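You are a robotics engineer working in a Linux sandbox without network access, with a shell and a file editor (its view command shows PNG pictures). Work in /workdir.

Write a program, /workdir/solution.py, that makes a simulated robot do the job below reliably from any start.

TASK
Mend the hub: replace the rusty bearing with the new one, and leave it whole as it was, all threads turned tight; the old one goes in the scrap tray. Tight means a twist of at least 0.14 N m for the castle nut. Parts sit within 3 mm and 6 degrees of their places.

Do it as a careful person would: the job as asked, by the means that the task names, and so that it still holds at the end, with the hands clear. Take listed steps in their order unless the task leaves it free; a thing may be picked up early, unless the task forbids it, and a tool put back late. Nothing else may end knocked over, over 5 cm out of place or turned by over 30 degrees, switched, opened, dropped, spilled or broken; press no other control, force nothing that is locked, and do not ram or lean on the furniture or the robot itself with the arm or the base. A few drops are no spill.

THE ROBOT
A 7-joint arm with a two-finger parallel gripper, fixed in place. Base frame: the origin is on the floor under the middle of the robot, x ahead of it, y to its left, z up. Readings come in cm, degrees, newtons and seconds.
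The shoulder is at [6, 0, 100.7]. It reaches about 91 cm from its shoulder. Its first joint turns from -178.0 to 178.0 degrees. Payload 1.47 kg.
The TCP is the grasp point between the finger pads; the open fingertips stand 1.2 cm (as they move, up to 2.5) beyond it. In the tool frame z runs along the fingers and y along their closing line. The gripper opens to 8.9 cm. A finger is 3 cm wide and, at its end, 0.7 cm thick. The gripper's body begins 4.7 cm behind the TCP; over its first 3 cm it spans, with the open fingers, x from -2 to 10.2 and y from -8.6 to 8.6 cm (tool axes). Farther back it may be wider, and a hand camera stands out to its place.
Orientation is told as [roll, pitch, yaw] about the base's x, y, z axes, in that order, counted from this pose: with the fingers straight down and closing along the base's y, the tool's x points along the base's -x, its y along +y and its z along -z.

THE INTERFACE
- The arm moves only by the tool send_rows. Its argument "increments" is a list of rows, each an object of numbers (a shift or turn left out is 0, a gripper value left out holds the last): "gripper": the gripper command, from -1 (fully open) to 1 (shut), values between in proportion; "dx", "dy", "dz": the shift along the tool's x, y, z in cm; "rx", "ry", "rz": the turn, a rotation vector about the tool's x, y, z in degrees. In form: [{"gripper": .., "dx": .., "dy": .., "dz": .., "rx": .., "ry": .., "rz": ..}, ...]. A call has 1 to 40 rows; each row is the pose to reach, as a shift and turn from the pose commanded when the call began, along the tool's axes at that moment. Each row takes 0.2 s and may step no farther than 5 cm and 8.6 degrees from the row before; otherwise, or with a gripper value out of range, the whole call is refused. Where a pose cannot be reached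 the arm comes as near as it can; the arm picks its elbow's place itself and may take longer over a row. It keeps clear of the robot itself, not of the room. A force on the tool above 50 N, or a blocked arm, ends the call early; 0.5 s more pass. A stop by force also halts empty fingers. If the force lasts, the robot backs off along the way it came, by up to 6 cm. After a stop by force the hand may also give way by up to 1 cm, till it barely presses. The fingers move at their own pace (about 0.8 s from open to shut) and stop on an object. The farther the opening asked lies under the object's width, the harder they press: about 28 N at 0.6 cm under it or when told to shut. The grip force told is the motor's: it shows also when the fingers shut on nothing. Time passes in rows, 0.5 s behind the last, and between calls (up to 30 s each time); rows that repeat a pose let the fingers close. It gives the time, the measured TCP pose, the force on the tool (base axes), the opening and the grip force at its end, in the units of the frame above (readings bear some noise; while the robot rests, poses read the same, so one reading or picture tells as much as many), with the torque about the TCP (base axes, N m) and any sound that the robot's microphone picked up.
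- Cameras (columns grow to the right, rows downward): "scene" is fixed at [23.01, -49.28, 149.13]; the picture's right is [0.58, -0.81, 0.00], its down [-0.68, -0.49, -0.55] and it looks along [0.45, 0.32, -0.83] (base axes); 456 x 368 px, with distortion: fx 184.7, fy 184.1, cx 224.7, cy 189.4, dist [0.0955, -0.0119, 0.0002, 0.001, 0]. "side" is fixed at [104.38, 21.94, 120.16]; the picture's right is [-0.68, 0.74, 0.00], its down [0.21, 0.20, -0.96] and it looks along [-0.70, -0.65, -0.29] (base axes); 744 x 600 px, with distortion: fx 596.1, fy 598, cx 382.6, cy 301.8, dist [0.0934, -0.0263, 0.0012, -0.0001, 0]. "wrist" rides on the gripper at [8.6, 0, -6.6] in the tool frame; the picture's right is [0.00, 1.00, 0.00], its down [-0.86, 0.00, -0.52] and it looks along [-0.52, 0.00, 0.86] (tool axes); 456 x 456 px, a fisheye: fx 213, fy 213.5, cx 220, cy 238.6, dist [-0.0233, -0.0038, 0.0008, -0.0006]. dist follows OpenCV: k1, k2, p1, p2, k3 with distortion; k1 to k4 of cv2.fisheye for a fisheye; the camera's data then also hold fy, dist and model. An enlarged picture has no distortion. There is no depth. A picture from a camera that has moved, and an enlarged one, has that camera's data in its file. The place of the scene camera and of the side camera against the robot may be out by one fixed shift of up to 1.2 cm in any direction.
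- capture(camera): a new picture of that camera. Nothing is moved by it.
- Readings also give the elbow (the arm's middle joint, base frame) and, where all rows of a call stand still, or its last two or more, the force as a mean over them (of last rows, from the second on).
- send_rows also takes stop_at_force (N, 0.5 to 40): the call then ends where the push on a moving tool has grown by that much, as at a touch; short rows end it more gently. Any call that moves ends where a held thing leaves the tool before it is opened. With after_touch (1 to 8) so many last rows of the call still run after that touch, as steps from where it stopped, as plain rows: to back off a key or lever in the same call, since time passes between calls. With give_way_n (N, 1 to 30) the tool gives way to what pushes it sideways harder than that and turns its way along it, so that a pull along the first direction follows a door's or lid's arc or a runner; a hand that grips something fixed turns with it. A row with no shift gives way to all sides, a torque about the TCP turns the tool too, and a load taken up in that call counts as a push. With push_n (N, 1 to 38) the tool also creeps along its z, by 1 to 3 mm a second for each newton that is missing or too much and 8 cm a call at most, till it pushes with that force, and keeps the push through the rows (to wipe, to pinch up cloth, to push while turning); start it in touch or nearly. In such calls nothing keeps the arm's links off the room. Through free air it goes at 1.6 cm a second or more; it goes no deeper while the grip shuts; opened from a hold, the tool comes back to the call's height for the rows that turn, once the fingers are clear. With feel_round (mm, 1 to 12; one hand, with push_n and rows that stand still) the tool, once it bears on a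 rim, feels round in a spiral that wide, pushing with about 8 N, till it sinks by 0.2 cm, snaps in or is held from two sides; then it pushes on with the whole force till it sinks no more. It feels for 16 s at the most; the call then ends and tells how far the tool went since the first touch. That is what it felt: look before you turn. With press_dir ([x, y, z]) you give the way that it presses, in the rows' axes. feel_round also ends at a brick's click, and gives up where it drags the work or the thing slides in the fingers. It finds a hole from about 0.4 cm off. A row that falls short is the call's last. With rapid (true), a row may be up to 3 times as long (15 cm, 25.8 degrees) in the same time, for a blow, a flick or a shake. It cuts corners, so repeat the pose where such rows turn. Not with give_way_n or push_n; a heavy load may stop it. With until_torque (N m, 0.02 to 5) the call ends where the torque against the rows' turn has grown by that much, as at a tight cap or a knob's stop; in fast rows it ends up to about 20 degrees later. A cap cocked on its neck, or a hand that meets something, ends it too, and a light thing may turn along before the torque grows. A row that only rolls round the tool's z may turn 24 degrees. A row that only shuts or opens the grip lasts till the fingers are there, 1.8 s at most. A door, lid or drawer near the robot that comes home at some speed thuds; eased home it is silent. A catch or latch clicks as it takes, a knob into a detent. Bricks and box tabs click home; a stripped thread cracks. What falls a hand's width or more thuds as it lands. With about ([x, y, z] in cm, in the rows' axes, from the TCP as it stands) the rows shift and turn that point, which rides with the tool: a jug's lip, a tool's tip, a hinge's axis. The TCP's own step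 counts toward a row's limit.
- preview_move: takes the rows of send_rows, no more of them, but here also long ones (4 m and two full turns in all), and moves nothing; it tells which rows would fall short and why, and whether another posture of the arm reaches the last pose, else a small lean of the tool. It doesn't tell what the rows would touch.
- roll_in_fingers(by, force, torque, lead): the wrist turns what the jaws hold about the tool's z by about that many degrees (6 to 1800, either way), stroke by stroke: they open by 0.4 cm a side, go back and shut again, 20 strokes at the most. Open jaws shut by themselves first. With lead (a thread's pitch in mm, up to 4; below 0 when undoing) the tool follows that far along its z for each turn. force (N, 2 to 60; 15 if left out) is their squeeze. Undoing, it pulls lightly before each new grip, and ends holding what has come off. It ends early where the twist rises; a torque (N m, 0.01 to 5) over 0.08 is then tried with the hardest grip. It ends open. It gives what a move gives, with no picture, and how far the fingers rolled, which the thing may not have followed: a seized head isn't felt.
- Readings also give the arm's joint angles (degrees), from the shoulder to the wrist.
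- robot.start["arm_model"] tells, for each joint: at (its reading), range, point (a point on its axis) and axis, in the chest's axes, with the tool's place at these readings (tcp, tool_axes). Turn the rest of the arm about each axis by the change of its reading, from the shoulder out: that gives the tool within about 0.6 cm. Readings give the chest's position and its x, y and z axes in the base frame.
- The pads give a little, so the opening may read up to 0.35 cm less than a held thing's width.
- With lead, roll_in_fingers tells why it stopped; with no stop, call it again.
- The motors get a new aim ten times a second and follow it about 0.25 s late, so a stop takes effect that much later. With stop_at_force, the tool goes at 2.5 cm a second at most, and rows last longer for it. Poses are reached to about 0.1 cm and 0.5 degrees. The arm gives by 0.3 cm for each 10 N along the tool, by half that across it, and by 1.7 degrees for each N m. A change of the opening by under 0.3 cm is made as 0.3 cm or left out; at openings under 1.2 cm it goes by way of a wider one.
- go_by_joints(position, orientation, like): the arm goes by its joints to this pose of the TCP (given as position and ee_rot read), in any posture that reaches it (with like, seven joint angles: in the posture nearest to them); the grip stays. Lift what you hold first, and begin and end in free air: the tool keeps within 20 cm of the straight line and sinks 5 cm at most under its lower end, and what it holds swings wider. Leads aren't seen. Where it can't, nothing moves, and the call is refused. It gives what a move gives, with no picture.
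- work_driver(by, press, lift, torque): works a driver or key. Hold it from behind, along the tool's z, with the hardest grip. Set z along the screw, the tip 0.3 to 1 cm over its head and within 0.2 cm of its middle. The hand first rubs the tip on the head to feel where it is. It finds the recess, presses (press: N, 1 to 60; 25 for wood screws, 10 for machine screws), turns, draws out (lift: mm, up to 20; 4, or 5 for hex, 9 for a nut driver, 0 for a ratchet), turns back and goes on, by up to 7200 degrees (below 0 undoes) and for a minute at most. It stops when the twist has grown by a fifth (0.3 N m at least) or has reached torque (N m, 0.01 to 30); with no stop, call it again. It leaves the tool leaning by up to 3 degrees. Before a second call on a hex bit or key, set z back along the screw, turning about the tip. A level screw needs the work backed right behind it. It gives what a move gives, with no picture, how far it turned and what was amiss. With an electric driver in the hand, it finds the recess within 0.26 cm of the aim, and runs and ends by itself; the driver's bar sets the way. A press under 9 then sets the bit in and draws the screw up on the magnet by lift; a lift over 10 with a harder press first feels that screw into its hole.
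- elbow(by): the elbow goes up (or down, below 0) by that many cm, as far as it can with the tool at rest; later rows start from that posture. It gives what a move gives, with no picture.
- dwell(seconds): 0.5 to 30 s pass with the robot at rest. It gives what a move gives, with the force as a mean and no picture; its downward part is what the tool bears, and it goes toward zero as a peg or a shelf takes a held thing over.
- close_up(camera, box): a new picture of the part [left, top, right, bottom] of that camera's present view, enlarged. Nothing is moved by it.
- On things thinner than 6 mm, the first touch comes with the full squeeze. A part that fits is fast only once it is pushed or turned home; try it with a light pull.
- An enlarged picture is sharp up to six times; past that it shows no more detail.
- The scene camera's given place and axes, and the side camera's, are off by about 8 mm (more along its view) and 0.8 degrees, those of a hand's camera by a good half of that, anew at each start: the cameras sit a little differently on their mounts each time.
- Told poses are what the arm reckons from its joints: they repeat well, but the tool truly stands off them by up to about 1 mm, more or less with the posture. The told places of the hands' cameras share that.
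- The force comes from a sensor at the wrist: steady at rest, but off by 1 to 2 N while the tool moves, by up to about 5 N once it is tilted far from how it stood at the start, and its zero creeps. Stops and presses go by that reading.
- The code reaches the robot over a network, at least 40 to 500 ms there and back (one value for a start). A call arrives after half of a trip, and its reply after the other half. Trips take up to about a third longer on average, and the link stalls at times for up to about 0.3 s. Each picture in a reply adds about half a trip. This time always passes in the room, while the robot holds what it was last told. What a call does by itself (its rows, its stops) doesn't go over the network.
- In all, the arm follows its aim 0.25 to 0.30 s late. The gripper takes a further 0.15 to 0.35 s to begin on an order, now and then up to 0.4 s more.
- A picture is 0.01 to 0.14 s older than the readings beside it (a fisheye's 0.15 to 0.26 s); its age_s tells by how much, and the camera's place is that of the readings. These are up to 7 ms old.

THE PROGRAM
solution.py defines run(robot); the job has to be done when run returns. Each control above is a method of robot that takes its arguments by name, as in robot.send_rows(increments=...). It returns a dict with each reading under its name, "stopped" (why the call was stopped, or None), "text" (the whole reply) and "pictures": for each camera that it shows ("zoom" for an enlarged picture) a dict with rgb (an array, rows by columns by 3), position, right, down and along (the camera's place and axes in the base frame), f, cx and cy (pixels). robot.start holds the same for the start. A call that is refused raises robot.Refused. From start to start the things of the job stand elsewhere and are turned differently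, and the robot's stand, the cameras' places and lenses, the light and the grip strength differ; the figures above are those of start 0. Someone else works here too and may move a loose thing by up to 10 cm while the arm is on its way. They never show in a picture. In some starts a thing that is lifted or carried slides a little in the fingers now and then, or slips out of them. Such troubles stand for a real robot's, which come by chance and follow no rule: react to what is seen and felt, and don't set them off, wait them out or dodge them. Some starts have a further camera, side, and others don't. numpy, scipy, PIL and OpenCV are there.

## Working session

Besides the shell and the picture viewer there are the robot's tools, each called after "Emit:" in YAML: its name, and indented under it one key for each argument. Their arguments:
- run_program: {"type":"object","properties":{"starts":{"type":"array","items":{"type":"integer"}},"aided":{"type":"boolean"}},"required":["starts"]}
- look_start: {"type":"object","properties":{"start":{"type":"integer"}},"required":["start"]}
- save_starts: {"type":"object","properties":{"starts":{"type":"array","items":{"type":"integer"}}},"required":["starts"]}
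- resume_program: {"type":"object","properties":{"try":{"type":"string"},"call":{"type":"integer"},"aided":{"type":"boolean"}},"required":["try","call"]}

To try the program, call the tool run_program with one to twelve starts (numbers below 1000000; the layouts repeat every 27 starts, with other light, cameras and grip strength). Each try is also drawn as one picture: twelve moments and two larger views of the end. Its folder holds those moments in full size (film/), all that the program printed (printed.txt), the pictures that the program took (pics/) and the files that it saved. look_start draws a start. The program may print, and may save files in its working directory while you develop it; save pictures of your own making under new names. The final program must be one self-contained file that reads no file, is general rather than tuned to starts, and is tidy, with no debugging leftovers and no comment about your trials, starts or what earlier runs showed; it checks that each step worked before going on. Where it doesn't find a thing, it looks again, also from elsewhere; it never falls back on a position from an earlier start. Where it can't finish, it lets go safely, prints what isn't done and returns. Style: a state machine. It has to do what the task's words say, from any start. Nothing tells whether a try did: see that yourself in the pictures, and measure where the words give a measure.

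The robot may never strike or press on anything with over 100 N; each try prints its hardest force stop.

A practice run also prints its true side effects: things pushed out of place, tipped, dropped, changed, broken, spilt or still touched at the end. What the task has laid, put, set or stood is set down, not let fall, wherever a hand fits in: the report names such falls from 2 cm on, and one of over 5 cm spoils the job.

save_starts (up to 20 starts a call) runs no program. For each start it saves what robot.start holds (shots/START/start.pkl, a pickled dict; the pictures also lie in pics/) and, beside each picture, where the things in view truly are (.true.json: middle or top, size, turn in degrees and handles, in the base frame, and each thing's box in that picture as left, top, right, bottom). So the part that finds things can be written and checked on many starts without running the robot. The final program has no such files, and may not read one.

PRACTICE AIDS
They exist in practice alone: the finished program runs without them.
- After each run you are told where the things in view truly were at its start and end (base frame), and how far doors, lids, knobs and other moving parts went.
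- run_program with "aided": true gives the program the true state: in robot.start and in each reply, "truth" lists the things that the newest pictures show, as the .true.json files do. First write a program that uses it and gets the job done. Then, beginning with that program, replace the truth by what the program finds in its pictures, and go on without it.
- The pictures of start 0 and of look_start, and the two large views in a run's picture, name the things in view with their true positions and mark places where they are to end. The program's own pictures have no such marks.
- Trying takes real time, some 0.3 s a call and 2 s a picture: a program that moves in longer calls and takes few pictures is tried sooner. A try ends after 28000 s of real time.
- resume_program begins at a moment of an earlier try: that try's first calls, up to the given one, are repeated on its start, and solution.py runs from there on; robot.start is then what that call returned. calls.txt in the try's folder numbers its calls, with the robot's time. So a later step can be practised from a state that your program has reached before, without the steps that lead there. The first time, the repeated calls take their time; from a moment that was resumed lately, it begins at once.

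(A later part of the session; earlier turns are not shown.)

```bash
cd /workdir; cat src/g_hands.py src/h_job.py
```

```text
# ---------------------------------------------------------------- handling

LEAST_TILT, MOST_TILT = -12.0, 58.0
FOOT_TILT = 52.0        # only a slanted hand gets down to the spindle's foot
CLEARANCE = 1.5         # between a carried part and what it passes over
LEAST_OBSTACLE = 3.5    # a carried part clears this height anywhere
SQUEEZE = 0.8           # the opening asked lies this far under the part's width
MOUNT_STAGES = (13.6, 10.6, 8.0, 5.9, 4.7)
WASHER_STAGES = (8.0, 5.9)  # the hub's heights just before the spindle's tip meets its washers

Way = collections.namedtuple('Way', 'heading tilt spare')


class Hands:
    """Takes parts, carries them and sets them down."""

    def __init__(self, arm, site):
        self.arm, self.site = arm, site
        self.held = None
        self.grasp = None       # the held part's pose in the tool's frame
        self.failed_ways = []

    # -- taking

    @staticmethod
    def width(part, pose, heading):
        if 45 < pose.tilt < 135:
            return float(np.ptp(pose.point(part.shape.hull) @ toward(heading + 90)))
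        return part.width

    def grip_pose(self, part, pose, heading, tilt):
        """Where the hand takes a part: by the pads' corner if it is or will be slanted."""
        axes, middle = attitude(heading, tilt), part.middle(pose)
        s, c = axes[2, 0], -axes[2, 2]
        offset = -min(1.05, 0.6 * part.shape.radius) if tilt > 20 or pose.tilt > 45 else 0.0
        tips = middle[2] - part.shape.height / 2 + (part.grip_height if pose.tilt < 45 else 0.2)
        if 45 < pose.tilt < 135:
            tips = part.lowest(pose) + 0.2
        depth = fingertip(self.width(part, pose, heading)) + (tips - middle[2] + offset * s + 1.5 * abs(s)) / c
        return middle - axes @ [offset, 0, depth], axes

    def ways(self, part, tilt):
        """Headings and tilts at which the part can be taken, each with what speaks against it."""
        pose, ahead = part.pose, self.site.heading
        makeshift = (0, 25) if part is self.site.hub else (0, 25, 45)
        if 45 < pose.tilt < 135:
            crown = heading_of(pose.axes[:, 2])
            return ([(crown, LEAST_TILT, 0), (crown + 180, MOST_TILT - 4, 0.8)]
                    + [(crown + a, t, 2) for a in range(0, 360, 90) for t in makeshift])
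        first = pose.yaw + part.phase if part.period else ahead
        headings = first + np.arange(0, 360, part.period or 15)
        if self.site.on_spindle(part):
            return [(min(headings, key=lambda h: abs(wrap(h - ahead))), FOOT_TILT if part.shape is BEARING else 0, 0)]
        wanted = LEAST_TILT if pose.tilt > 135 else tilt
        askew = 4 * np.abs([toward(h + 90) @ pose.axes[:, 2] for h in headings])
        return [(h, t, a + 2 * (t != wanted)) for h, a in zip(headings, askew) for t in {wanted, *makeshift}]

    def choose_way(self, part, tilt):
        site, bench = self.site, self.site.bench
        grown = bench.grown(site.placed(but=part))
        rated = []
        for heading, slant, drawback in self.ways(part, tilt):
            position, axes = self.grip_pose(part, part.pose, heading, slant)
            drawback += abs(wrap(heading - site.heading)) / 150 * (1 + max(slant, 0) / 25)
            drawback += 3 * sum(apart(position, p) < 1 and np.allclose(axes, a, atol=0.3) for p, a in self.failed_ways)
            for spare in (1.6, 0.8):
                room = bench.room(grown, position, axes, self.width(part, part.pose, heading) + spare)
                rated.append((drawback - room - 0.7 * spare, Way(heading, slant, spare), position, axes))
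        unreachable = set()
        for _, way, position, axes in sorted(rated, key=lambda rating: rating[0])[:60]:
            if way[:2] not in unreachable and self.reachable(position, axes):
                return way
            unreachable.add(way[:2])
        raise Trouble(f'the {part.name} is out of reach')

    def reachable(self, position, axes):
        return self.arm.can_reach([(at_height(position, self.site.bench.z + TRAVEL_HEIGHT), axes), (position, axes)])

    def hover(self, position):
        return at_height(position, min(position[2] + 7, self.site.bench.z + TRAVEL_HEIGHT))

    def aim_at(self, part, tilt):
        """Hover over the part until a look bears out the way in which it is to be taken."""
        arm, site = self.arm, self.site
        if part.pose is None:
            site.search(part)
        if site.on_spindle(part) and part is not site.cap:
            site.see_axis(FOOT_TILT if part.shape is BEARING else 0.0)
        way = self.choose_way(part, tilt)
        for _ in range(4):
            position, axes = self.grip_pose(part, part.pose, *way[:2])
            arm.opening = min(self.width(part, part.pose, way.heading) + way.spare, FULL_OPENING)
            site.travel(self.hover(position), axes)
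            if not site.look(part, part.pose):
                site.search(part)
            way = self.choose_way(part, tilt)
            seen_position, seen_axes = self.grip_pose(part, part.pose, *way[:2])
            if apart(seen_position, arm.position) < 0.9 and np.allclose(seen_axes, arm.axes, atol=0.12):
                return way
        raise Trouble(f'the {part.name} does not stay where it is seen')

    def straddle(self, part, tilt=0.0):
        """Bring the open fingers round the part; returns the width at which they will meet it."""
        arm = self.arm
        way = self.aim_at(part, tilt)
        position, axes = self.grip_pose(part, part.pose, *way[:2])
        width = self.width(part, part.pose, way.heading)
        arm.opening = min(width + way.spare, FULL_OPENING)
        arm.move(at_height(position, arm.position[2]), axes)
        arm.trim()
        if not arm.sink(position[2], guard=3):
            arm.trim()
        elif arm.position[2] < position[2] + 0.45:
            arm.move(arm.position + (0.03 + (fingertip(width) - fingertip(arm.opening)) * -axes[2, 2]) * UP)
        else:
            self.failed_ways.append((position, axes))
            raise Trouble(f'the fingers were stopped above the {part.name}')
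        return width

    def pick(self, part, tilt=0.0):
        """Take the part, unscrewing it if it is the nut on its thread, and lift it clear."""
        arm, site = self.arm, self.site
        width = self.straddle(part, tilt)
        if part is site.nut and site.on_spindle(part):
            grasp = part.resting(0, np.zeros(3), part.phase)
            grasp = Pose([0, 0, arm.frame.local(part.pose.origin)[2]], attitude(0).T @ grasp.axes)
            reason = arm.roll(by=-1800, force=30, torque=0.5, lead=-THREAD_PITCH)
            if 'still held' not in reason:
                raise Trouble(f'the {part.name} did not come off: {reason}')
        else:
            grasp = Pose(arm.frame.local(part.pose.origin), arm.frame.axes.T @ part.pose.axes)
        arm.set_opening(width - SQUEEZE)
        if abs(arm.hand[2] - width) > 0.45:
            self.failed_ways.append((arm.position, arm.axes))
            raise Trouble(f'the fingers did not close on the {part.name}')
        self.held, self.grasp, arm.held_width, part.pose = part, self.squared(part, grasp), arm.hand[2], None
        self.lift()

    @staticmethod
    def squared(part, grasp):
        """The grasp after the closing pads have centred the part and squared it up."""
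        axis = grasp.axes[:, 2]
        square = unit(axis * ([1, 0, 1] if abs(axis[1]) < 0.7 else [0, 1, 0]))
        axes = turn(np.degrees(np.cross(axis, square))) @ grasp.axes
        return Pose(part.middle(grasp) * [1, 0, 1] - part.shape.height / 2 * axes[:, 2], axes)

    def fetch(self, part, tilt=0.0):
        """Get the part into the hand upright and at this tilt, setting it down in between as often as that takes."""
        for _ in range(6):
            self.pick(part, tilt or 0.0)
            upright = (attitude(0, self.levelling_tilt()) @ self.grasp.axes)[2, 2] > 0.99
            if upright and (tilt is None or abs(self.levelling_tilt() - tilt) < 5):
                return
            self.park(tilt or 0.0)
        raise Trouble(f'the {part.name} cannot be set upright')

    # -- holding

    def held_pose(self):
        frame = self.arm.frame
        return Pose(frame.point(self.grasp.origin), frame.axes @ self.grasp.axes)

    def check_grasp(self):
        """See how the part sits in the fingers now: most often as before, or lower by its weight."""
        part, guess, frame = self.held, self.held_pose(), self.arm.frame
        x, y, z = frame.axes.T
        view = self.arm.close_view(part.middle(guess), part.shape.radius + 1.5)
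        small = slides(0.08 * y) + (spins(4 * guess.axes[:, 2]) if part.period else [])
        best = fit([view], part.shape, guess, slides(0.8 * UP) + small)
        for reach, start in ((0.3, best), (1.5, guess)):
            pose = fit([view], part.shape, start, slides(reach * x, reach * z) + spins(6 * y) + small)
            if pose.score > best.score * (1.25 if part is self.site.nut else 1.03):
                best = pose
        if best.score >= part.least_score:
            self.grasp = Pose(frame.local(best.origin), frame.axes.T @ best.axes)

    def passing_heights(self, poses):
        """For each pose, the lowest height of the TCP at which hand and held part clear what is below."""
        bench = self.site.bench
        tops = bench.z + CLEARANCE + np.clip(bench.grown(self.site.placed())[-1], LEAST_OBSTACLE, SPINDLE.height)
        load = self.grasp.point(np.vstack([self.held.shape.hull, np.zeros(3)]))
        body = np.vstack([hand_points(round(self.arm.held_width, 1)), load])
        return np.array([(tops[bench.cells(position + body @ axes.T)] - body @ axes[2]).max()
                         for position, axes in poses])

    def lift(self):
        """Raise the held part until it is clear of its surroundings."""
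        arm = self.arm
        for _ in range(3):
            height = self.passing_heights([(arm.position, arm.axes)])[0]
            if height < arm.position[2] + 0.25:
                break
            arm.move(at_height(arm.position, height), step=2.0)
            self.check_grasp()

    def carry(self, position, axes):
        """Take the held part to above a pose, slowly and no higher than need be: a slip then does little harm."""
        arm = self.arm
        shift, spin = arm.way_to(at_height(position, arm.position[2]), axes)
        shares = np.linspace(0, 1, math.ceil(max(np.linalg.norm(shift), np.linalg.norm(spin) / 5)) + 2)
        poses = [(arm.position + arm.axes @ (share * shift), arm.axes @ turn(share * spin)) for share in shares]
        heights = self.passing_heights(poses)
        heights[0] = max(heights[0], arm.position[2])
        heights = np.minimum(np.maximum.accumulate(heights), np.maximum.accumulate(heights[::-1])[::-1])
        steps = np.arange(len(poses))
        heights = (heights - 1.5 * np.maximum(np.abs(steps[:, None] - steps) - 1, 0)).max(1)
        if heights[0] > arm.position[2] + 0.5:
            arm.move(at_height(arm.position, heights[0]), step=2.0)
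        arm.follow([(at_height(position, height), axes) for (position, axes), height in zip(poses, heights)])

    def levelling_tilt(self, least=LEAST_TILT, most=MOST_TILT):
        """The tilt of the hand that brings the held part nearest to upright; its present one if that will do."""
        best = max(np.arange(least, most + 0.1, 0.5), key=lambda t: (attitude(0, t) @ self.grasp.axes)[2, 2])
        present = round(math.degrees(math.asin(self.arm.axes[2, 0])))
        return present if abs(best - present) < 2 and least <= present <= most else best

    def hand_pose(self, place, heading, tilt):
        """Where the hand is when the held part stands on the place."""
        axes = attitude(heading, tilt)
        pose = Pose(axes @ self.grasp.origin, axes @ self.grasp.axes)
        return place - at_height(self.held.middle(pose), self.held.lowest(pose)), axes

    # -- setting down

    def descend(self, place, heading, stages, tilts=(LEAST_TILT, MOST_TILT)):
        """Lower the held part onto a place, aiming anew at each stage's height; tells how far above it touched."""
        arm, bench, part = self.arm, self.site.bench, self.held

        def aim(point):
            return self.hand_pose(point, heading, self.levelling_tilt(*tilts))

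        self.carry(*aim(place))
        for stage in stages:
            if arm.sink(aim(at_height(place, bench.z + stage))[0][2], part.touch, slow=1.2):
                break
            self.check_grasp()
            arm.move(*aim(at_height(place - self.washers_offset(place, stage), bench.z + stage)))
            arm.trim()
        else:
            arm.sink(aim(place)[0][2] - 0.8, part.touch, slow=2.0)
        self.check_grasp()
        return part.lowest(self.held_pose()) - place[2]

    def release(self):
        """Open the fingers and draw them off; returns the pose in which the part was left."""
        arm, part, pose = self.arm, self.held, self.held_pose()
        opening, arm.held_width, self.held = arm.held_width + 1.4, None, None
        part.last_seen = pose.origin
        arm.set_opening(opening)
        arm.move(self.hover(arm.position), step=2.0)
        return pose

    def free_spots(self, part):
        """Bare places for the part, the best first: near the hub, and out of the slanted hand's way."""
        site, bench = self.site, self.site.bench
        taken = bench.heights(site.placed(but=part)) > 0
        goals = [site.seat_pose(site.new_bearing), site.new_bearing.pose, bench.tray]
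        for goal in filter(None, goals if part is not site.new_bearing else []):
            pose = self.grip_pose(site.new_bearing, Pose(goal.origin), site.heading, FOOT_TILT)
            taken |= bench.underside(*pose, 6.5) < part.shape.height + 2.5
        if part is not site.hub and site.on_spindle(site.hub):
            for spot in self.free_spots(site.hub)[:1]:
                taken |= bench.distances(spot) < HUB.radius + 1
        clear = cv2.distanceTransform((~taken).astype(np.uint8), cv2.DIST_L2, 5) * bench.CELL - part.shape.radius
        reach = bench.distances(self.arm.shoulder)
        cost = bench.distances(bench.foot) - 5 * np.minimum(clear, 3.5)
        cost[(clear < 0.5) | (reach < NEAREST + 3) | (reach > FARTHEST) | (bench.distances(bench.foot) > 38)] = np.inf
        spots = []
        while np.isfinite(cost.min()) and len(spots) < 40:
            spots.append(bench.points[np.unravel_index(np.argmin(cost), cost.shape)])
            cost[bench.distances(spots[-1]) < 3] = np.inf
        return spots

    def choose_place(self, places, tilts):
        """The first place and heading with room for the hand at these tilts, else the roomiest."""
        site, part = self.site, self.held
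        grown = site.bench.grown(site.placed())
        rated = []
        for rank, place in enumerate(places):
            for turned in (0, 30, -30, 60, -60, 90, -90) if max(tilts) > 20 else (0,):
                heading = site.heading + turned
                poses = [self.hand_pose(place, heading, tilts[0])]
                poses += [self.grip_pose(part, Pose(place), heading, tilt) for tilt in tilts[1:]]
                room = min(site.bench.room(grown, *pose, part.width + 1.6) for pose in poses)
                rated.append((rank / 30 + abs(turned) / 150 - room, place, heading, poses))
        for _ in range(2):
            for _, place, heading, poses in sorted(rated, key=lambda rating: rating[0])[:40]:
                if all(self.reachable(*pose) for pose in poses):
                    return place, heading
            self.untwist()
        raise Trouble(f'there is no place for the {part.name}')

    def set_down(self, places, next_tilt=0.0):
        """Set the held part on one of the places, as near upright as the hand can turn it, and look at it."""
        site, part = self.site, self.held
        place, heading = self.choose_place(places, (self.levelling_tilt(), next_tilt))
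        if self.descend(place, heading, [place[2] - site.bench.z + 3.5]) > 1.3:
            site.bench.clutter[site.bench.distances(place) < part.shape.radius + 1] = TRAY_RIM
            raise Trouble(f'something is under the {part.name}')
        pose = self.release()
        if pose.tilt < 12:
            site.look(part, Pose(at_height(pose.origin, place[2]), turn(pose.yaw * UP)))
        site.straighten_arm()

    def park(self, next_tilt=0.0):
        self.set_down(self.free_spots(self.held), next_tilt)

    def washers_offset(self, place, stage):
        """How far the washers that ride in the held hub lie off its axis, when they are next to be threaded."""
        site, hub = self.site, self.held_pose()
        if self.held is not site.hub or stage not in WASHER_STAGES or apart(place, site.bench.foot) > 1:
            return 0
        view = self.arm.close_view(hub.point(RIDERS.height * UP), 2.8)
        seen = []
        for part in (site.washer, site.lock_washer):
            guess = Pose(hub.point((part.seat - HUB_SEAT) * UP), hub.axes)
            pose = fit_turned([view], part.shape, guess, level(0.25), part.period)
            if pose.score >= part.least_score:
                seen.append(pose.origin - site.hub.middle(hub))
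        return FLAT * np.mean(seen, axis=0) if seen else 0

    def untwist(self):
        """Put the arm in its usual posture, unless it holds the hub, whose loose washers must stay level."""
        if self.held is not self.site.hub:
            self.site.go_home()

    def mount(self, axis, rest):
        """Lower the held part on this axis until it comes to rest at this height, and keep hold of it."""
        site, part = self.site, self.held
        place, heading, tilts = at_height(axis, site.bench.z + rest), site.heading, (LEAST_TILT, MOST_TILT)
        if part is site.hub:
            heading += wrap(heading_of(self.arm.axes[:, 0]) - self.held_pose().yaw, part.period)
        elif part is site.nut:
            tilts = (0, 0)
        elif part.shape is BEARING:
            tilts = (FOOT_TILT - 3, MOST_TILT)
        if not self.reachable(*self.hand_pose(place, heading, self.levelling_tilt(*tilts))):
            self.untwist()
        stages = [stage for stage in MOUNT_STAGES if stage > rest + 0.6]
        for _ in range(2):
            if self.descend(place, heading, stages, tilts) < 0.35:
                return
            self.lift()
        raise Trouble(f'the {part.name} does not go down on the spindle')

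    def lose(self):
        """Note that the held part is gone."""
        self.held.last_seen = self.held_pose().origin
        self.held = self.arm.held_width = None

    def let_go(self):
        """Leave the hand empty, open and clear of everything."""
        arm = self.arm
        if self.held:
            try:
                self.lift()
                self.park()
            except Slipped:
                self.lose()
            except (Trouble, arm.robot.Refused):
                if self.held:
                    arm.sink(self.site.bench.z, self.held.touch)
                    self.release()
        arm.set_opening(arm.hand[2] + 1.2)
        arm.move(at_height(arm.position, max(arm.position[2], self.site.bench.z + TRAVEL_HEIGHT)), step=2.0)


# --------------------------------------------------------------------- job

ATTEMPTS = 5
NUT_TORQUE = 0.25       # N m; the task asks for at least 0.14
NUT_REST = 12.4         # height at which the nut meets its thread
CAP_PUSH = 25.0


class Job:
    """The state machine. A state checks its own work and names the next; after a trouble it runs again."""

    STEPS = {'find_hub': 'finding the hub',
             'map_bench': 'finding the tray and the new bearing',
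             'take_cap_off': 'taking the dust cap off',
             'take_nut_off': 'unscrewing the castle nut',
             'take_hub_off': 'lifting the hub off',
             'scrap_old_bearing': 'laying the rusty bearing in the scrap tray',
             'seat_new_bearing': 'seating the new bearing',
             'put_hub_on': 'putting the hub back',
             'complete_stack': 'putting the outer bearing and the washers back',
             'start_nut': 'putting the castle nut back',
             'tighten_nut': 'tightening the castle nut',
             'press_cap_on': 'pressing the dust cap on',
             'stand_clear': 'the last look'}

    def __init__(self, robot):
        self.robot = robot
        self.arm = Arm(robot)
        self.site = Site(self.arm)
        self.hands = Hands(self.arm, self.site)

    def run(self):
        state, failures = 'find_hub', collections.Counter()
        while state != 'done':
            try:
                state = getattr(self, state)()
            except (Trouble, self.robot.Refused) as trouble:
                print(f'Trouble with {self.STEPS[state]}: {trouble}')
                failures[state] += 1
                self.recover(trouble)
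                if failures[state] == ATTEMPTS:
                    steps = list(self.STEPS.values())
                    print('Not done: ' + '; '.join(steps[steps.index(self.STEPS[state]):-1]))
                    return
        print('The hub is mended.')

    def recover(self, trouble):
        if isinstance(trouble, Slipped):
            self.hands.lose()
        if self.site.bench:
            try:
                self.hands.let_go()
                self.site.go_home()
            except (Trouble, self.robot.Refused) as further:
                print(f'Trouble with getting clear: {further}')

    def put_aside(self, part):
        self.hands.fetch(part, None)
        self.hands.park()
        if part.pose is None:
            raise Trouble(f'the {part.name} is not where it was set down')

    def put_on(self, part, tilt=0.0):
        """Lay a loose part on its seat, unless it has found its way there already."""
        site, hands = self.site, self.hands
        if part.pose is None:
            site.search(part)
        if not site.seated(part):
            site.see_axis(tilt)
            hands.fetch(part, tilt)
            hands.mount(site.bench.foot, part.seat)
            pose = hands.release()
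            if tilt:
                site.go_home()
            site.look_from_above(part, site.seat_pose(part, pose.yaw))
        if not site.seated(part):
            raise Trouble(f'the {part.name} is not on its seat')

    def find_hub(self):
        self.site.find_hub()
        self.site.calibrate()
        return 'map_bench'

    def map_bench(self):
        site = self.site
        site.survey(keep=True)
        if site.bench.tray is None:
            site.survey(FURTHER_POSES, keep=True)
        if site.bench.tray is None:
            raise Trouble('the scrap tray was not found')
        site.comb(site.new_bearing)
        site.first_views = list(site.views)
        return 'take_cap_off'

    def take_cap_off(self):
        self.put_aside(self.site.cap)
        return 'take_nut_off'

    def take_nut_off(self):
        self.put_aside(self.site.nut)
        return 'take_hub_off'

    def take_hub_off(self):
        site = self.site
        self.put_aside(site.hub)
        site.note(site.old_bearing, site.seat_pose(site.old_bearing))
        return 'scrap_old_bearing'

    def scrap_old_bearing(self):
        site, hands, old = self.site, self.hands, self.site.old_bearing
        if old.pose is None:
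            site.search(old)
        site.see_tray_again()
        if not site.bench.in_tray(old.pose.origin):
            hands.fetch(old, None)
            hands.set_down([site.bench.tray.point([along, 0, TRAY_FLOOR]) for along in (0, 1.5, -1.5)])
            site.see_tray_again()
        if old.pose is None or not site.bench.in_tray(old.pose.origin):
            raise Trouble(f'the {old.name} is not seen in the tray')
        return 'seat_new_bearing'

    def seat_new_bearing(self):
        self.put_on(self.site.new_bearing, FOOT_TILT)
        return 'put_hub_on'

    def put_hub_on(self):
        self.put_on(self.site.hub)
        return 'complete_stack'

    def complete_stack(self):
        """The outer bearing and the washers ride on with the hub; one that fell off is put back by itself."""
        site = self.site
        for part in (site.washer, site.lock_washer):
            if part.pose is None:
                site.look_from_above(part, site.seat_pose(part))
        if not site.seated(site.washer):
            for part in filter(site.on_spindle, (site.lock_washer, site.washer)):
                self.put_aside(part)
            self.put_on(site.outer_bearing)
            self.put_on(site.washer)
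        self.put_on(site.lock_washer)
        return 'start_nut'

    def start_nut(self):
        site, hands, nut = self.site, self.hands, self.site.nut
        if nut.pose is None:
            site.search(nut)
        if not site.on_spindle(nut):
            site.see_axis()
            hands.fetch(nut)
            hands.mount(site.bench.foot, NUT_REST)
            self.arm.roll(by=360, force=20, torque=NUT_TORQUE, lead=THREAD_PITCH, calls=1)
            nut.pose = hands.release()
        return 'tighten_nut'

    def tighten_nut(self):
        site, arm, nut = self.site, self.arm, self.site.nut
        if not site.look_from_above(nut, site.seat_pose(nut).moved(np.r_[0.4 * UP, 0, 0, 0])):
            return 'start_nut'
        self.hands.straddle(nut)
        reason = arm.roll(by=1800, force=20, torque=NUT_TORQUE, lead=THREAD_PITCH)
        arm.move(self.hands.hover(arm.position), step=2.0)
        site.look_from_above(nut, site.seat_pose(nut))
        if 'rose to the torque' not in reason or not site.seated(nut):
            raise Trouble(f'the {nut.name} is not tight on its seat: {reason}')
        return 'press_cap_on'

    def press_cap_on(self):
        site, arm, hands, cap = self.site, self.arm, self.hands, self.site.cap
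        site.see_axis()
        axis = site.hub.pose.origin if site.look(site.hub, site.seat_pose(site.hub, site.heading)) else site.bench.foot
        hands.fetch(cap)
        hands.mount(axis, cap.seat)
        arm.move(arm.position - 2 * UP, step=0.1, guard=CAP_PUSH)
        clicked = 'snap' in arm.reply['text']
        hands.release()
        site.look_from_above(cap, site.seat_pose(cap))
        if not (clicked and site.seated(cap)):
            raise Trouble(f'the {cap.name} has not clicked home')
        return 'stand_clear'

    def stand_clear(self):
        self.site.go_home()
        return 'done'


def run(robot):
    Job(robot).run()
```

```bash
cd /workdir; cat dev/tail.py; cat dev/h_drops.py; cat dev/ed.py; cat dev/off.py; cat dev/lg.sh dev/pr.sh; ls dev runs runs/031*
```

```text
# ================= development only
import re, time, pickle, builtins, traceback
DEV = dict(drop=None, save=True)
#OPTIONS
LOG = open('log.txt', 'w')
def log(*a): builtins.print(*a, file=LOG, flush=True)
def print(*a):
    log('PRINT', *a); builtins.print(*a)
np.set_printoptions(precision=2, suppress=True, linewidth=200)
TRUTH, SHOTS, J = {}, [], [None]
TN = {id(CAP): ['dust cap'], id(NUT): ['castle nut'], id(HUB): ['flanged hub body'], id(BEARING): ['rusty bearing', 'new bearing'],
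      id(WASHER): ['spindle washer'], id(LOCK_WASHER): ['toothed lock washer'], id(OUTER_BEARING): ['outer bearing']}
SN = {id(CAP): 'cap', id(NUT): 'nut', id(HUB): 'hub', id(BEARING): 'brg', id(WASHER): 'washer', id(LOCK_WASHER): 'lock', id(OUTER_BEARING): 'outer', id(SPINDLE): 'spindle'}
def short(r):
    t = r['text'].replace('\n', ' | ')
    t = re.sub(r'\| (chest position|chest axes|elbow|joints allow|picture)[^|]*', '', t)
    t = re.sub(r"the force on the tool changed by as much as was asked[^|]*", 'TOUCH', t)
    for a, b in (('position:', 'p'), ('ee_rot:', 'r'), ('wrist_force:', 'F'), ('wrist_torque:', 'T'), ('grip_width:', 'w'), ('finger_force:', 'ff'), ('mean force:', 'mF'), ('joint angles:', 'j'), (', ', ','), (' | ', ' ')): t = t.replace(a, b)
    return t
class Spy:
    def __init__(s, robot): s.r = robot; s.start = robot.start; s.Refused = robot.Refused; s.take(robot.start)
    def take(s, r):
        for t in r.get('truth') or []: TRUTH[t['name']] = t
    def __getattr__(s, name):
        def call(**kw):
            try: r = getattr(s.r, name)(**kw)
            except s.Refused as e:
                log('  REFUSED', name, e); raise
            s.take(r)
            if name == 'preview_move':
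                if 'fall short' in r['text']: log('  preview:', r['text'][:160].replace('\n', ' '))
            elif name not in ('capture', 'close_up', 'dwell'):
                log('  ' + name[:4], len(kw.get('increments', [])), kw.get('stop_at_force', ''), short(r), ('miss %s' % (np.array(r['position']) - J[0].arm.position - J[0].arm.axes @ [kw['increments'][-1][k] for k in ('dx', 'dy', 'dz')]) if name == 'send_rows' and not r['stopped'] else ''))
            return r
        return call
def err(shape, pose):
    c = pose.point(shape.height / 2 * UP)
    ts = [TRUTH[n] for n in TN.get(id(shape), []) if n in TRUTH]
    if not ts: return ''
    t = min(ts, key=lambda t: np.linalg.norm(c - t['centre']))
    return 'err %s true tilt %s yaw %s' % (c - t['centre'], t['tilt'], t['yaw'])
_fit = fit
_best = best_of
def best_of(poses):
    p = _best(poses); note_fit('best', *p.dev, p); return p
def fit(views, shape, pose, freedoms, others=(), rounds=4):
    p = _fit(views, shape, pose, freedoms, others, rounds)
    who = traceback.extract_stack(limit=2)[0].name
    p.dev = (views, shape, pose, others)
    if who != '<genexpr>': note_fit(who, *p.dev, p)
    return p
def note_fit(who, views, shape, pose, others, p):
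    log('    fit', who, SN[id(shape)], 's %.3f' % p.score, p.origin, 'moved', p.origin - pose.origin, 'tilt %.0f yaw %.0f' % (p.tilt, p.yaw), err(shape, p), '#%d' % getattr(views[0], 'n', -1))
    for v in views: v.fits = getattr(v, 'fits', []) + [(shape, p, others)]
def wrap_view(name):
    f = getattr(Arm, name)
    def g(self, *a):
        [o.edge_maps.clear() for o in SHOTS[-8:]]; v = f(self, *a); v.n = len(SHOTS); v.tag = STATE[0]; v.truth = dict(TRUTH); SHOTS.append(v); return v
    setattr(Arm, name, g)
STATE = ['start']
wrap_view('close_view'); wrap_view('wide_view')
def trace(cls, name):
    f = getattr(cls, name)
    def g(self, *a, **k):
        if cls is Job and name in Job.STEPS: STATE[0] = name
        show = lambda x: x.name if isinstance(x, Part) else ('Pose%s' % x.origin if isinstance(x, Pose) else ('[%d]' % len(x) if isinstance(x, list) else ('' if callable(x) else str(x)[:60])))
        log('STATE' if cls is Job else ' >', name, *map(show, a), 't', J[0].arm.reply['t'] if J[0] else '')
        r = f(self, *a, **k)
        if name in ('choose_way', 'choose_place', 'descend', 'see_tray', 'likely_places', 'examine'): log(' <', name, r if name != 'likely_places' else np.array(r[:6]).round(1).tolist())
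        if name == 'see_tray' and r: log('   tray', self.bench.tray.origin, self.bench.tray.yaw, TRUTH.get('scrap'))
        if name in ('calibrate', 'see_axis'): log('   foot', self.bench.foot, 'heading', self.heading, 'mount', self.arm.mount_error)
        return r
    setattr(cls, name, g)
for n in list(Job.STEPS) + ['recover']: trace(Job, n)
for n in 'calibrate survey see_tray see_axis search examine likely_places go_home look_from_above'.split(): trace(Site, n)
for n in 'choose_way straddle pick lift descend release choose_place mount let_go'.split(): trace(Hands, n)
#HOOKS
def dump(job):
    ims = []
    for v in SHOTS:
        im = v.rgb.copy(); fits = getattr(v, 'fits', [])
        s = 300 / im.shape[0]; im = cv2.resize(im, None, fx=s, fy=s, interpolation=cv2.INTER_AREA)
        for sh in {id(f[0]) for f in fits}:
            shape, p, o = max((f for f in fits if id(f[0]) == sh), key=lambda f: f[1].score)
            for u, w in (v.project(visible_edges(v, shape, p, o)[0]) + 0.5) * s - 0.5: cv2.circle(im, (int(u * 16), int(w * 16)), 10, (255, 0, 255), -1, cv2.LINE_AA, 4)
        cv2.putText(im, '%d %s %s' % (v.n, v.tag, '%.2f' % max(f[1].score for f in fits) if fits else ''), (3, 13), 0, 0.42, (0, 255, 255), 1)
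        ims.append(cv2.imencode('.jpg', im[:, :, ::-1])[1].tobytes())
    data = dict(ims=ims)
    if job.site.bench: data.update(heights=job.site.bench.heights(job.site.placed()), foot=job.site.bench.foot, heading=job.site.heading, bench_rgb=job.site.bench_rgb)
    if DEV['save']:
        data['views'] = [dict(png=cv2.imencode('.jpg', v.rgb, [cv2.IMWRITE_JPEG_QUALITY, 97, cv2.IMWRITE_JPEG_SAMPLING_FACTOR, cv2.IMWRITE_JPEG_SAMPLING_FACTOR_444])[1].tobytes(), tag=v.tag, truth=v.truth,
                              fits=[(SN[id(sh)], p.origin, p.axes, p.score) for sh, p, o in getattr(v, 'fits', [])],
                              state={k: x for k, x in v.__dict__.items() if k not in ('rgb', 'lab', 'edge_maps', 'fits', 'truth')}) for v in SHOTS]
    pickle.dump(data, open('shots.pkl', 'wb'))
def run(robot):
    t0 = time.process_time()
    job = J[0] = Job(Spy(robot))
    try: job.run()
    except Exception:
        log(traceback.format_exc()); builtins.print(traceback.format_exc()[-600:])
    import resource; log('END rss', resource.getrusage(0).ru_maxrss // 1024, 't', job.arm.reply['t'], 'cpu', round(time.process_time() - t0), 'views', len(SHOTS))
    dump(job)
ATTEMPTS = 12
RATE = dict(cap=0.05, nut=0.05, brg=0.04)
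MAXDROP = dict(cap=2, nut=2, brg=4)
#RATES
RNG = [None]; NDROP = collections.Counter()
_send = Arm.send
def send(self, steps, guard=None):
    job = J[0]
    if RNG[0] is None: RNG[0] = np.random.default_rng(int(self.first_view.rgb.sum()))
    part = job and job.hands.held
    if part and self.held_width:
        k = SN[id(part.shape)]
        dist = np.linalg.norm(steps[-1][0]); high = part.lowest(job.hands.held_pose()) - job.site.bench.z
        if NDROP[k] < MAXDROP.get(k, 0) and RNG[0].random() < 1 - math.exp(-RATE.get(k, 0) * dist * 0.6):
            n = RNG[0].integers(len(steps)) + 1
            NDROP[k] += 1
            rows = [self.row(*s) for s in steps[:min(n + 2, 36)]]
            g = 1 - 2 * (self.held_width + 0.7) / FULL_OPENING
            for r in rows[n - 1:]: r['gripper'] = g
            rows += [rows[-1]] * 4
            self.note(self.robot.send_rows(increments=rows), resync=True)
            self.opening = self.held_width + 0.7
            p = job.hands.held_pose()
            self.note(self.robot.dwell(seconds=3)); self.robot.capture(camera='scene')
            t = min((TRUTH[n] for n in TN[id(part.shape)] if n in TRUTH and (k != 'brg' or n == part.name)), key=lambda t: 0, default={})
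            print('DROP', part.name, 'from h %.1f r %.1f' % (part.lowest(p) - job.site.bench.z, apart(p.origin, job.site.bench.foot)), 'went', np.array(t.get('centre', [0, 0, 0])) - at_height(p.origin, job.site.bench.z), 'tilt', t.get('tilt'), 't', self.reply['t'])
            raise Slipped('injected')
    return _send(self, steps, guard)
Arm.send = send
_print = print
def print(*a):
    if 'injected' in str(a[0]): log('PRINT', *a)
    else: _print(*a)
def ed(name, *pairs):
    import glob
    p = name if name.startswith('/') else glob.glob(f'/workdir/src/{name}*')[0]
    s = open(p).read()
    for a, b in zip(pairs[::2], pairs[1::2]):
        if isinstance(a, tuple):
            i = s.index(a[0]); j = s.index(a[1], i) if a[1] else len(s); s = s[:i] + b + s[j:]
        else:
            assert s.count(a) == 1, (s.count(a), a)
            s = s.replace(a, b)
    open(p, 'w').write(s)
import pickle, sys, glob
for f in sorted(glob.glob('/workdir/src/*.py')): exec(open(f).read())
SH = dict(cap=CAP, nut=NUT, hub=HUB, brg=BEARING, washer=WASHER, lock=LOCK_WASHER, outer=OUTER_BEARING, spindle=SPINDLE)
TN = dict(cap=['dust cap'], nut=['castle nut'], hub=['flanged hub body'], brg=['rusty bearing', 'new bearing'], washer=['spindle washer'], lock=['toothed lock washer'], outer=['outer bearing'])
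np.set_printoptions(precision=2, suppress=True, linewidth=200)
def load(run):
    d = pickle.load(open(f'/workdir/runs/{run}/shots.pkl', 'rb'))
    def view(i):
        x = d['views'][i]; v = View.__new__(View); v.__dict__.update(x['state']); v.edge_maps = {}
        v.rgb = cv2.imdecode(np.frombuffer(x['png'], np.uint8), 1); return v
    d['view'] = view
    return d
#!/bin/bash
# lg.sh run from-regex to-regex [exclude]
awk -v a="$2" -v b="$3" '$0~a{p=1} p{print} p&&$0~b&&!($0~a){exit}' /workdir/runs/$1/log.txt | grep -Ev "${4:-^  send}" | sed -E 's/true tilt/tt/; s/np.float64//g; s/([0-9]\.[0-9]{3})[0-9]+/\1/g; s/ j \[[^]]*\]//; s/ +/ /g' | cut -c1-${W:-170}
#!/bin/bash
# pr.sh run k before after [exclude]: lines round the k-th PRINT
n=$(grep -n PRINT /workdir/runs/$1/log.txt | sed -n "$2p" | cut -d: -f1)
a=$((n-$3)); [ $a -lt 1 ] && a=1
sed -n "$a,$((n+$4))p" /workdir/runs/$1/log.txt | grep -Ev "${5:-xxxx}" | sed -E 's/true tilt/tt/; s/np.float64//g; s/([0-9]\.[0-9]{2})[0-9]+/\1/g; s/ mF \[[^]]*\]//; s/ T \[[^]]*\]//; s/ miss.*//; s/ ff [0-9.]*//; s/\(1 is at the shoulder\)//; s/ +/ /g' | ( [ -n "$J" ] && sed -E 's/ F \[[^]]*\]//' || sed -E 's/ j \[[^]]*\]//' ) | cut -c1-${W:-170} | uniq
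dev:
E.pkl
cam.py
collect.py
core.py
ed.py
h_back.py
h_drops.py
h_p.py
hack17.py
hack19.py
hack20.py
lg.sh
lib0.py
lib1.py
mont.py
off.py
pr.sh
scores.py
sheet.py
show.py
t1.py
t2.py
t3.py
t4.py
t5.py
t6.py
t7.py
t8.py
t9.py
tail.py

runs:
020_start10
020_start11
020_start12
020_start13
020_start14
020_start15
020_start16
020_start17
020_start18
020_start7
020_start8
020_start9
021_start10
021_start18
021_start2
022_start2
023_start10
024_start10
025_start10
025_start18
026_start10
027_start10
028_start1
028_start11
028_start3
028_start4
028_start5
028_start7
028_start8
028_start9
029_start4
030_start11
030_start14
030_start15
030_start22
030_start26
030_start7
030_start8
031_start0
031_start12
031_start34
031_start41
031_start53
031_start6
032_start12

runs/031_start0:
calls.txt
film
film.png
log.txt
pics
printed.txt
shots.pkl
solution.py

runs/031_start12:
calls.txt
film
film.png
log.txt
pics
printed.txt
shots.pkl
solution.py

runs/031_start34:
calls.txt
film
film.png
log.txt
pics
printed.txt
shots.pkl
solution.py

runs/031_start41:
calls.txt
film
film.png
log.txt
pics
printed.txt
shots.pkl
solution.py

runs/031_start53:
calls.txt
film
film.png
log.txt
pics
printed.txt
shots.pkl
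solution.py

runs/031_start6:
calls.txt
film
film.png
log.txt
pics
printed.txt
shots.pkl
solution.py
```

```bash
cd /workdir; cat runs/031_start0/printed.txt | tail -30; dev/pr.sh 031_start0 1 5 3; grep -n PRINT runs/031_start0/log.txt | head -20
```

```text
DROP dust cap from h 4.9 r 20.9 went [1.29 0.21 2.11] tilt 0 t 104.8
DROP dust cap from h 8.2 r 27.7 went [-1.37  2.84  2.11] tilt 0 t 220.8
Trouble with lifting the hub off: the part slipped out of the fingers
Trouble with lifting the hub off: the hub was not found
Trouble with lifting the hub off: the hub was not found
Trouble with lifting the hub off: the hub was not found
Trouble with lifting the hub off: the hub was not found
Trouble with lifting the hub off: the hub was not found
Trouble with lifting the hub off: the hub was not found
Trouble with lifting the hub off: the hub was not found
Trouble with lifting the hub off: the hub was not found
Trouble with lifting the hub off: the hub was not found
Trouble with lifting the hub off: the hub was not found
Trouble with lifting the hub off: the hub was not found
Not done: lifting the hub off; laying the rusty bearing in the scrap tray; seating the new bearing; putting the hub back; putting the outer bearing and the washers back; putting the castle nut back; tightening the castle nut; pressing the dust cap on
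 fit check_grasp cap s 0.49 [ 62.28 -41. 88.49] moved [ 0.05 0.02 -0.06] tilt 0 yaw 0 err [ 0.07 0.01 -0.01] tt 0 yaw -135.0 #22
 > choose_place [40] (0, 0.0) t 94.1
 < choose_place (array([ 32.28, -46.02, 74.09]), -45.00)
 > descend [ 32.28 -46.02 74.09] -45.00 [1] t 94.1
 send 27 t: 101.2 p [41.67,-44.56,82.29] r [-0.1,0.0,135.2] F [0.1,0.5,0.4] w 6.17 
PRINT DROP dust cap from h 4.9 r 20.9 went [1.29 0.21 2.11] tilt 0 t 104.8
PRINT Trouble with taking the dust cap off: injected
STATE recover injected t 104.8
 > let_go t 104.8
86:PRINT DROP dust cap from h 4.9 r 20.9 went [1.29 0.21 2.11] tilt 0 t 104.8
87:PRINT Trouble with taking the dust cap off: injected
192:PRINT DROP dust cap from h 8.2 r 27.7 went [-1.37  2.84  2.11] tilt 0 t 220.8
193:PRINT Trouble with taking the dust cap off: injected
358:PRINT Trouble with lifting the hub off: the part slipped out of the fingers
437:PRINT Trouble with lifting the hub off: the hub was not found
527:PRINT Trouble with lifting the hub off: the hub was not found
606:PRINT Trouble with lifting the hub off: the hub was not found
685:PRINT Trouble with lifting the hub off: the hub was not found
764:PRINT Trouble with lifting the hub off: the hub was not found
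843:PRINT Trouble with lifting the hub off: the hub was not found
922:PRINT Trouble with lifting the hub off: the hub was not found
1001:PRINT Trouble with lifting the hub off: the hub was not found
1080:PRINT Trouble with lifting the hub off: the hub was not found
1159:PRINT Trouble with lifting the hub off: the hub was not found
1238:PRINT Trouble with lifting the hub off: the hub was not found
1247:PRINT Not done: lifting the hub off; laying the rusty bearing in the scrap tray; seating the new bearing; putting the hub back; putting the outer bearing and the washers back; putting the castle nut back; tightening the castle nut; pressing the dust cap on
```

View /workdir/runs/031_start0/film.png

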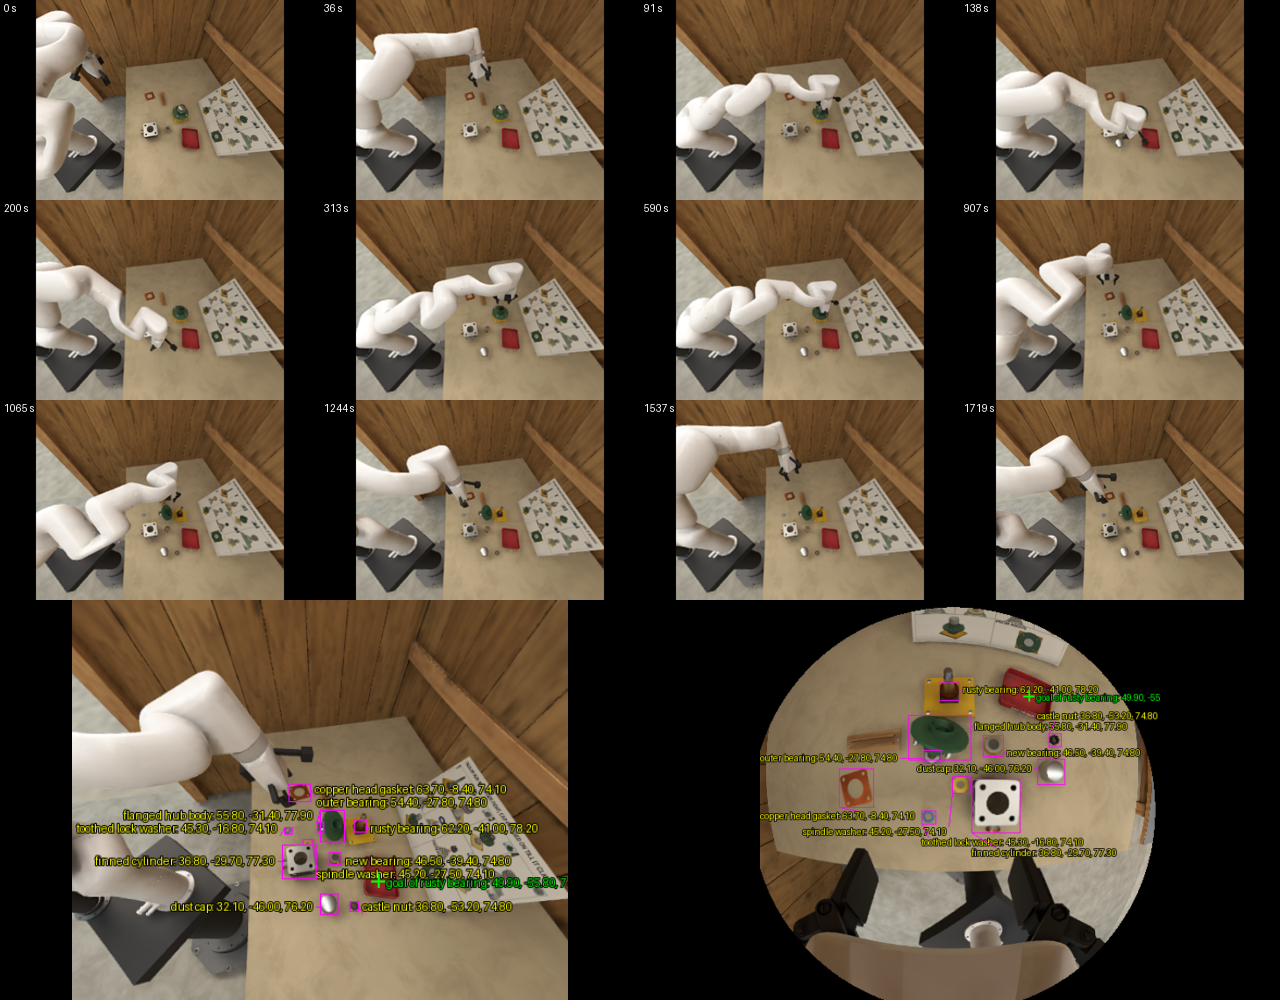

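```bash
cd /workdir; grep -n "fit examine\|fit best\|< examine\|PRINT" runs/031_start34/log.txt | grep -v "fit best" | sed -E 's/true tilt/tt/; s/ +/ /g' | cut -c1-170 | awk 'NR<=0 || /PRINT|< examine/' | head -60; cat dev/scores.py; cat dev/show.py
```

```text
58: < examine False
78: < examine True
155:PRINT DROP castle nut from h 14.5 r 3.5 went [-1.69 -6.21 0.8 ] tilt 180 t 330.3
156:PRINT Trouble with unscrewing the castle nut: injected
203: < examine True
219:PRINT DROP castle nut from h 6.1 r 9.2 went [ 0.02 -0.08 0.8 ] tilt 180 t 417.2
220:PRINT Trouble with unscrewing the castle nut: injected
252: < examine True
320: < examine False
350: < examine True
377: < examine False
407: < examine True
434: < examine True
461: < examine False
491: < examine False
511: < examine False
531: < examine True
558: < examine True
561:PRINT Trouble with unscrewing the castle nut: the castle nut does not stay where it is seen
599: < examine True
626: < examine True
653: < examine True
680: < examine True
683:PRINT Trouble with unscrewing the castle nut: the castle nut does not stay where it is seen
721: < examine True
748: < examine False
778: < examine True
805: < examine True
832: < examine True
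835:PRINT Trouble with unscrewing the castle nut: the castle nut does not stay where it is seen
873: < examine False
903: < examine True
930: < examine True
957: < examine False
987: < examine True
1014: < examine True
1017:PRINT Trouble with unscrewing the castle nut: the castle nut does not stay where it is seen
1055: < examine True
1082: < examine True
1109: < examine True
1136: < examine True
1139:PRINT Trouble with unscrewing the castle nut: the castle nut does not stay where it is seen
1177: < examine False
1207: < examine True
1234: < examine True
1261: < examine False
1291: < examine False
1311: < examine False
1313: < examine False
1332: < examine False
1362: < examine False
1384: < examine False
1403: < examine False
1404:PRINT Trouble with unscrewing the castle nut: the castle nut was not found
1436: < examine True
1463: < examine False
1493: < examine False
1513: < examine False
1533: < examine False
1535: < examine False
import re,glob,sys,collections,numpy as np
S=collections.defaultdict(list)
for f in sum((glob.glob(f'/workdir/runs/{g}*/log.txt') for g in sys.argv[1:]),[]):
    last=None; rows=[]
    for l in open(f):
        m=re.match(r' +fit (\w+) (\w+) s ([-\d.]+) .* tilt (\d+) yaw \S+ err \[(.*?)\] true tilt (\S+) .*#(\d+)',l)
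        if m: rows.append((m[7],m[1]=='check_grasp',m[2],float(m[3]),int(m[4]),np.linalg.norm([float(x) for x in m[5].split()])))
    best={}
    for r in rows:
        k=(r[0],r[2])
        if k not in best or r[3]>best[k][3]: best[k]=r
    for n,held,sh,s,t,e in best.values():
        S[sh,'held' if held else 'free',('up' if t<30 else 'side' if t<150 else 'inv') if e<0.7 else 'NEG'].append(s)
for k in sorted(S): print(k,len(S[k]),np.percentile(S[k],[0,5,50,95,100]).round(2))
import sys,pickle,cv2,numpy as np
# show.py run list-of-numbers|a-b|map
d=pickle.load(open(f'/workdir/runs/{sys.argv[1]}/shots.pkl','rb'))
ims=[]
for a in sys.argv[2:]:
    if a=='map':
        h=d['heights']; ims.append(cv2.resize(cv2.applyColorMap(np.clip(h[::-1,::-1]*18+(h[::-1,::-1]>0)*20,0,255).astype(np.uint8),cv2.COLORMAP_TURBO),(300,300),interpolation=cv2.INTER_NEAREST)); continue
    r=range(int(a.split('-')[0]),int(a.split('-')[-1])+1)
    ims+=[cv2.resize(cv2.imdecode(np.frombuffer(d['ims'][i],np.uint8),1),(300,300)) for i in r if i<len(d['ims'])]
n=min(5,len(ims))
while len(ims)%n: ims.append(np.zeros_like(ims[0]))
cv2.imwrite('/workdir/pics/s.png',np.vstack([np.hstack(ims[i:i+n]) for i in range(0,len(ims),n)]))
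```

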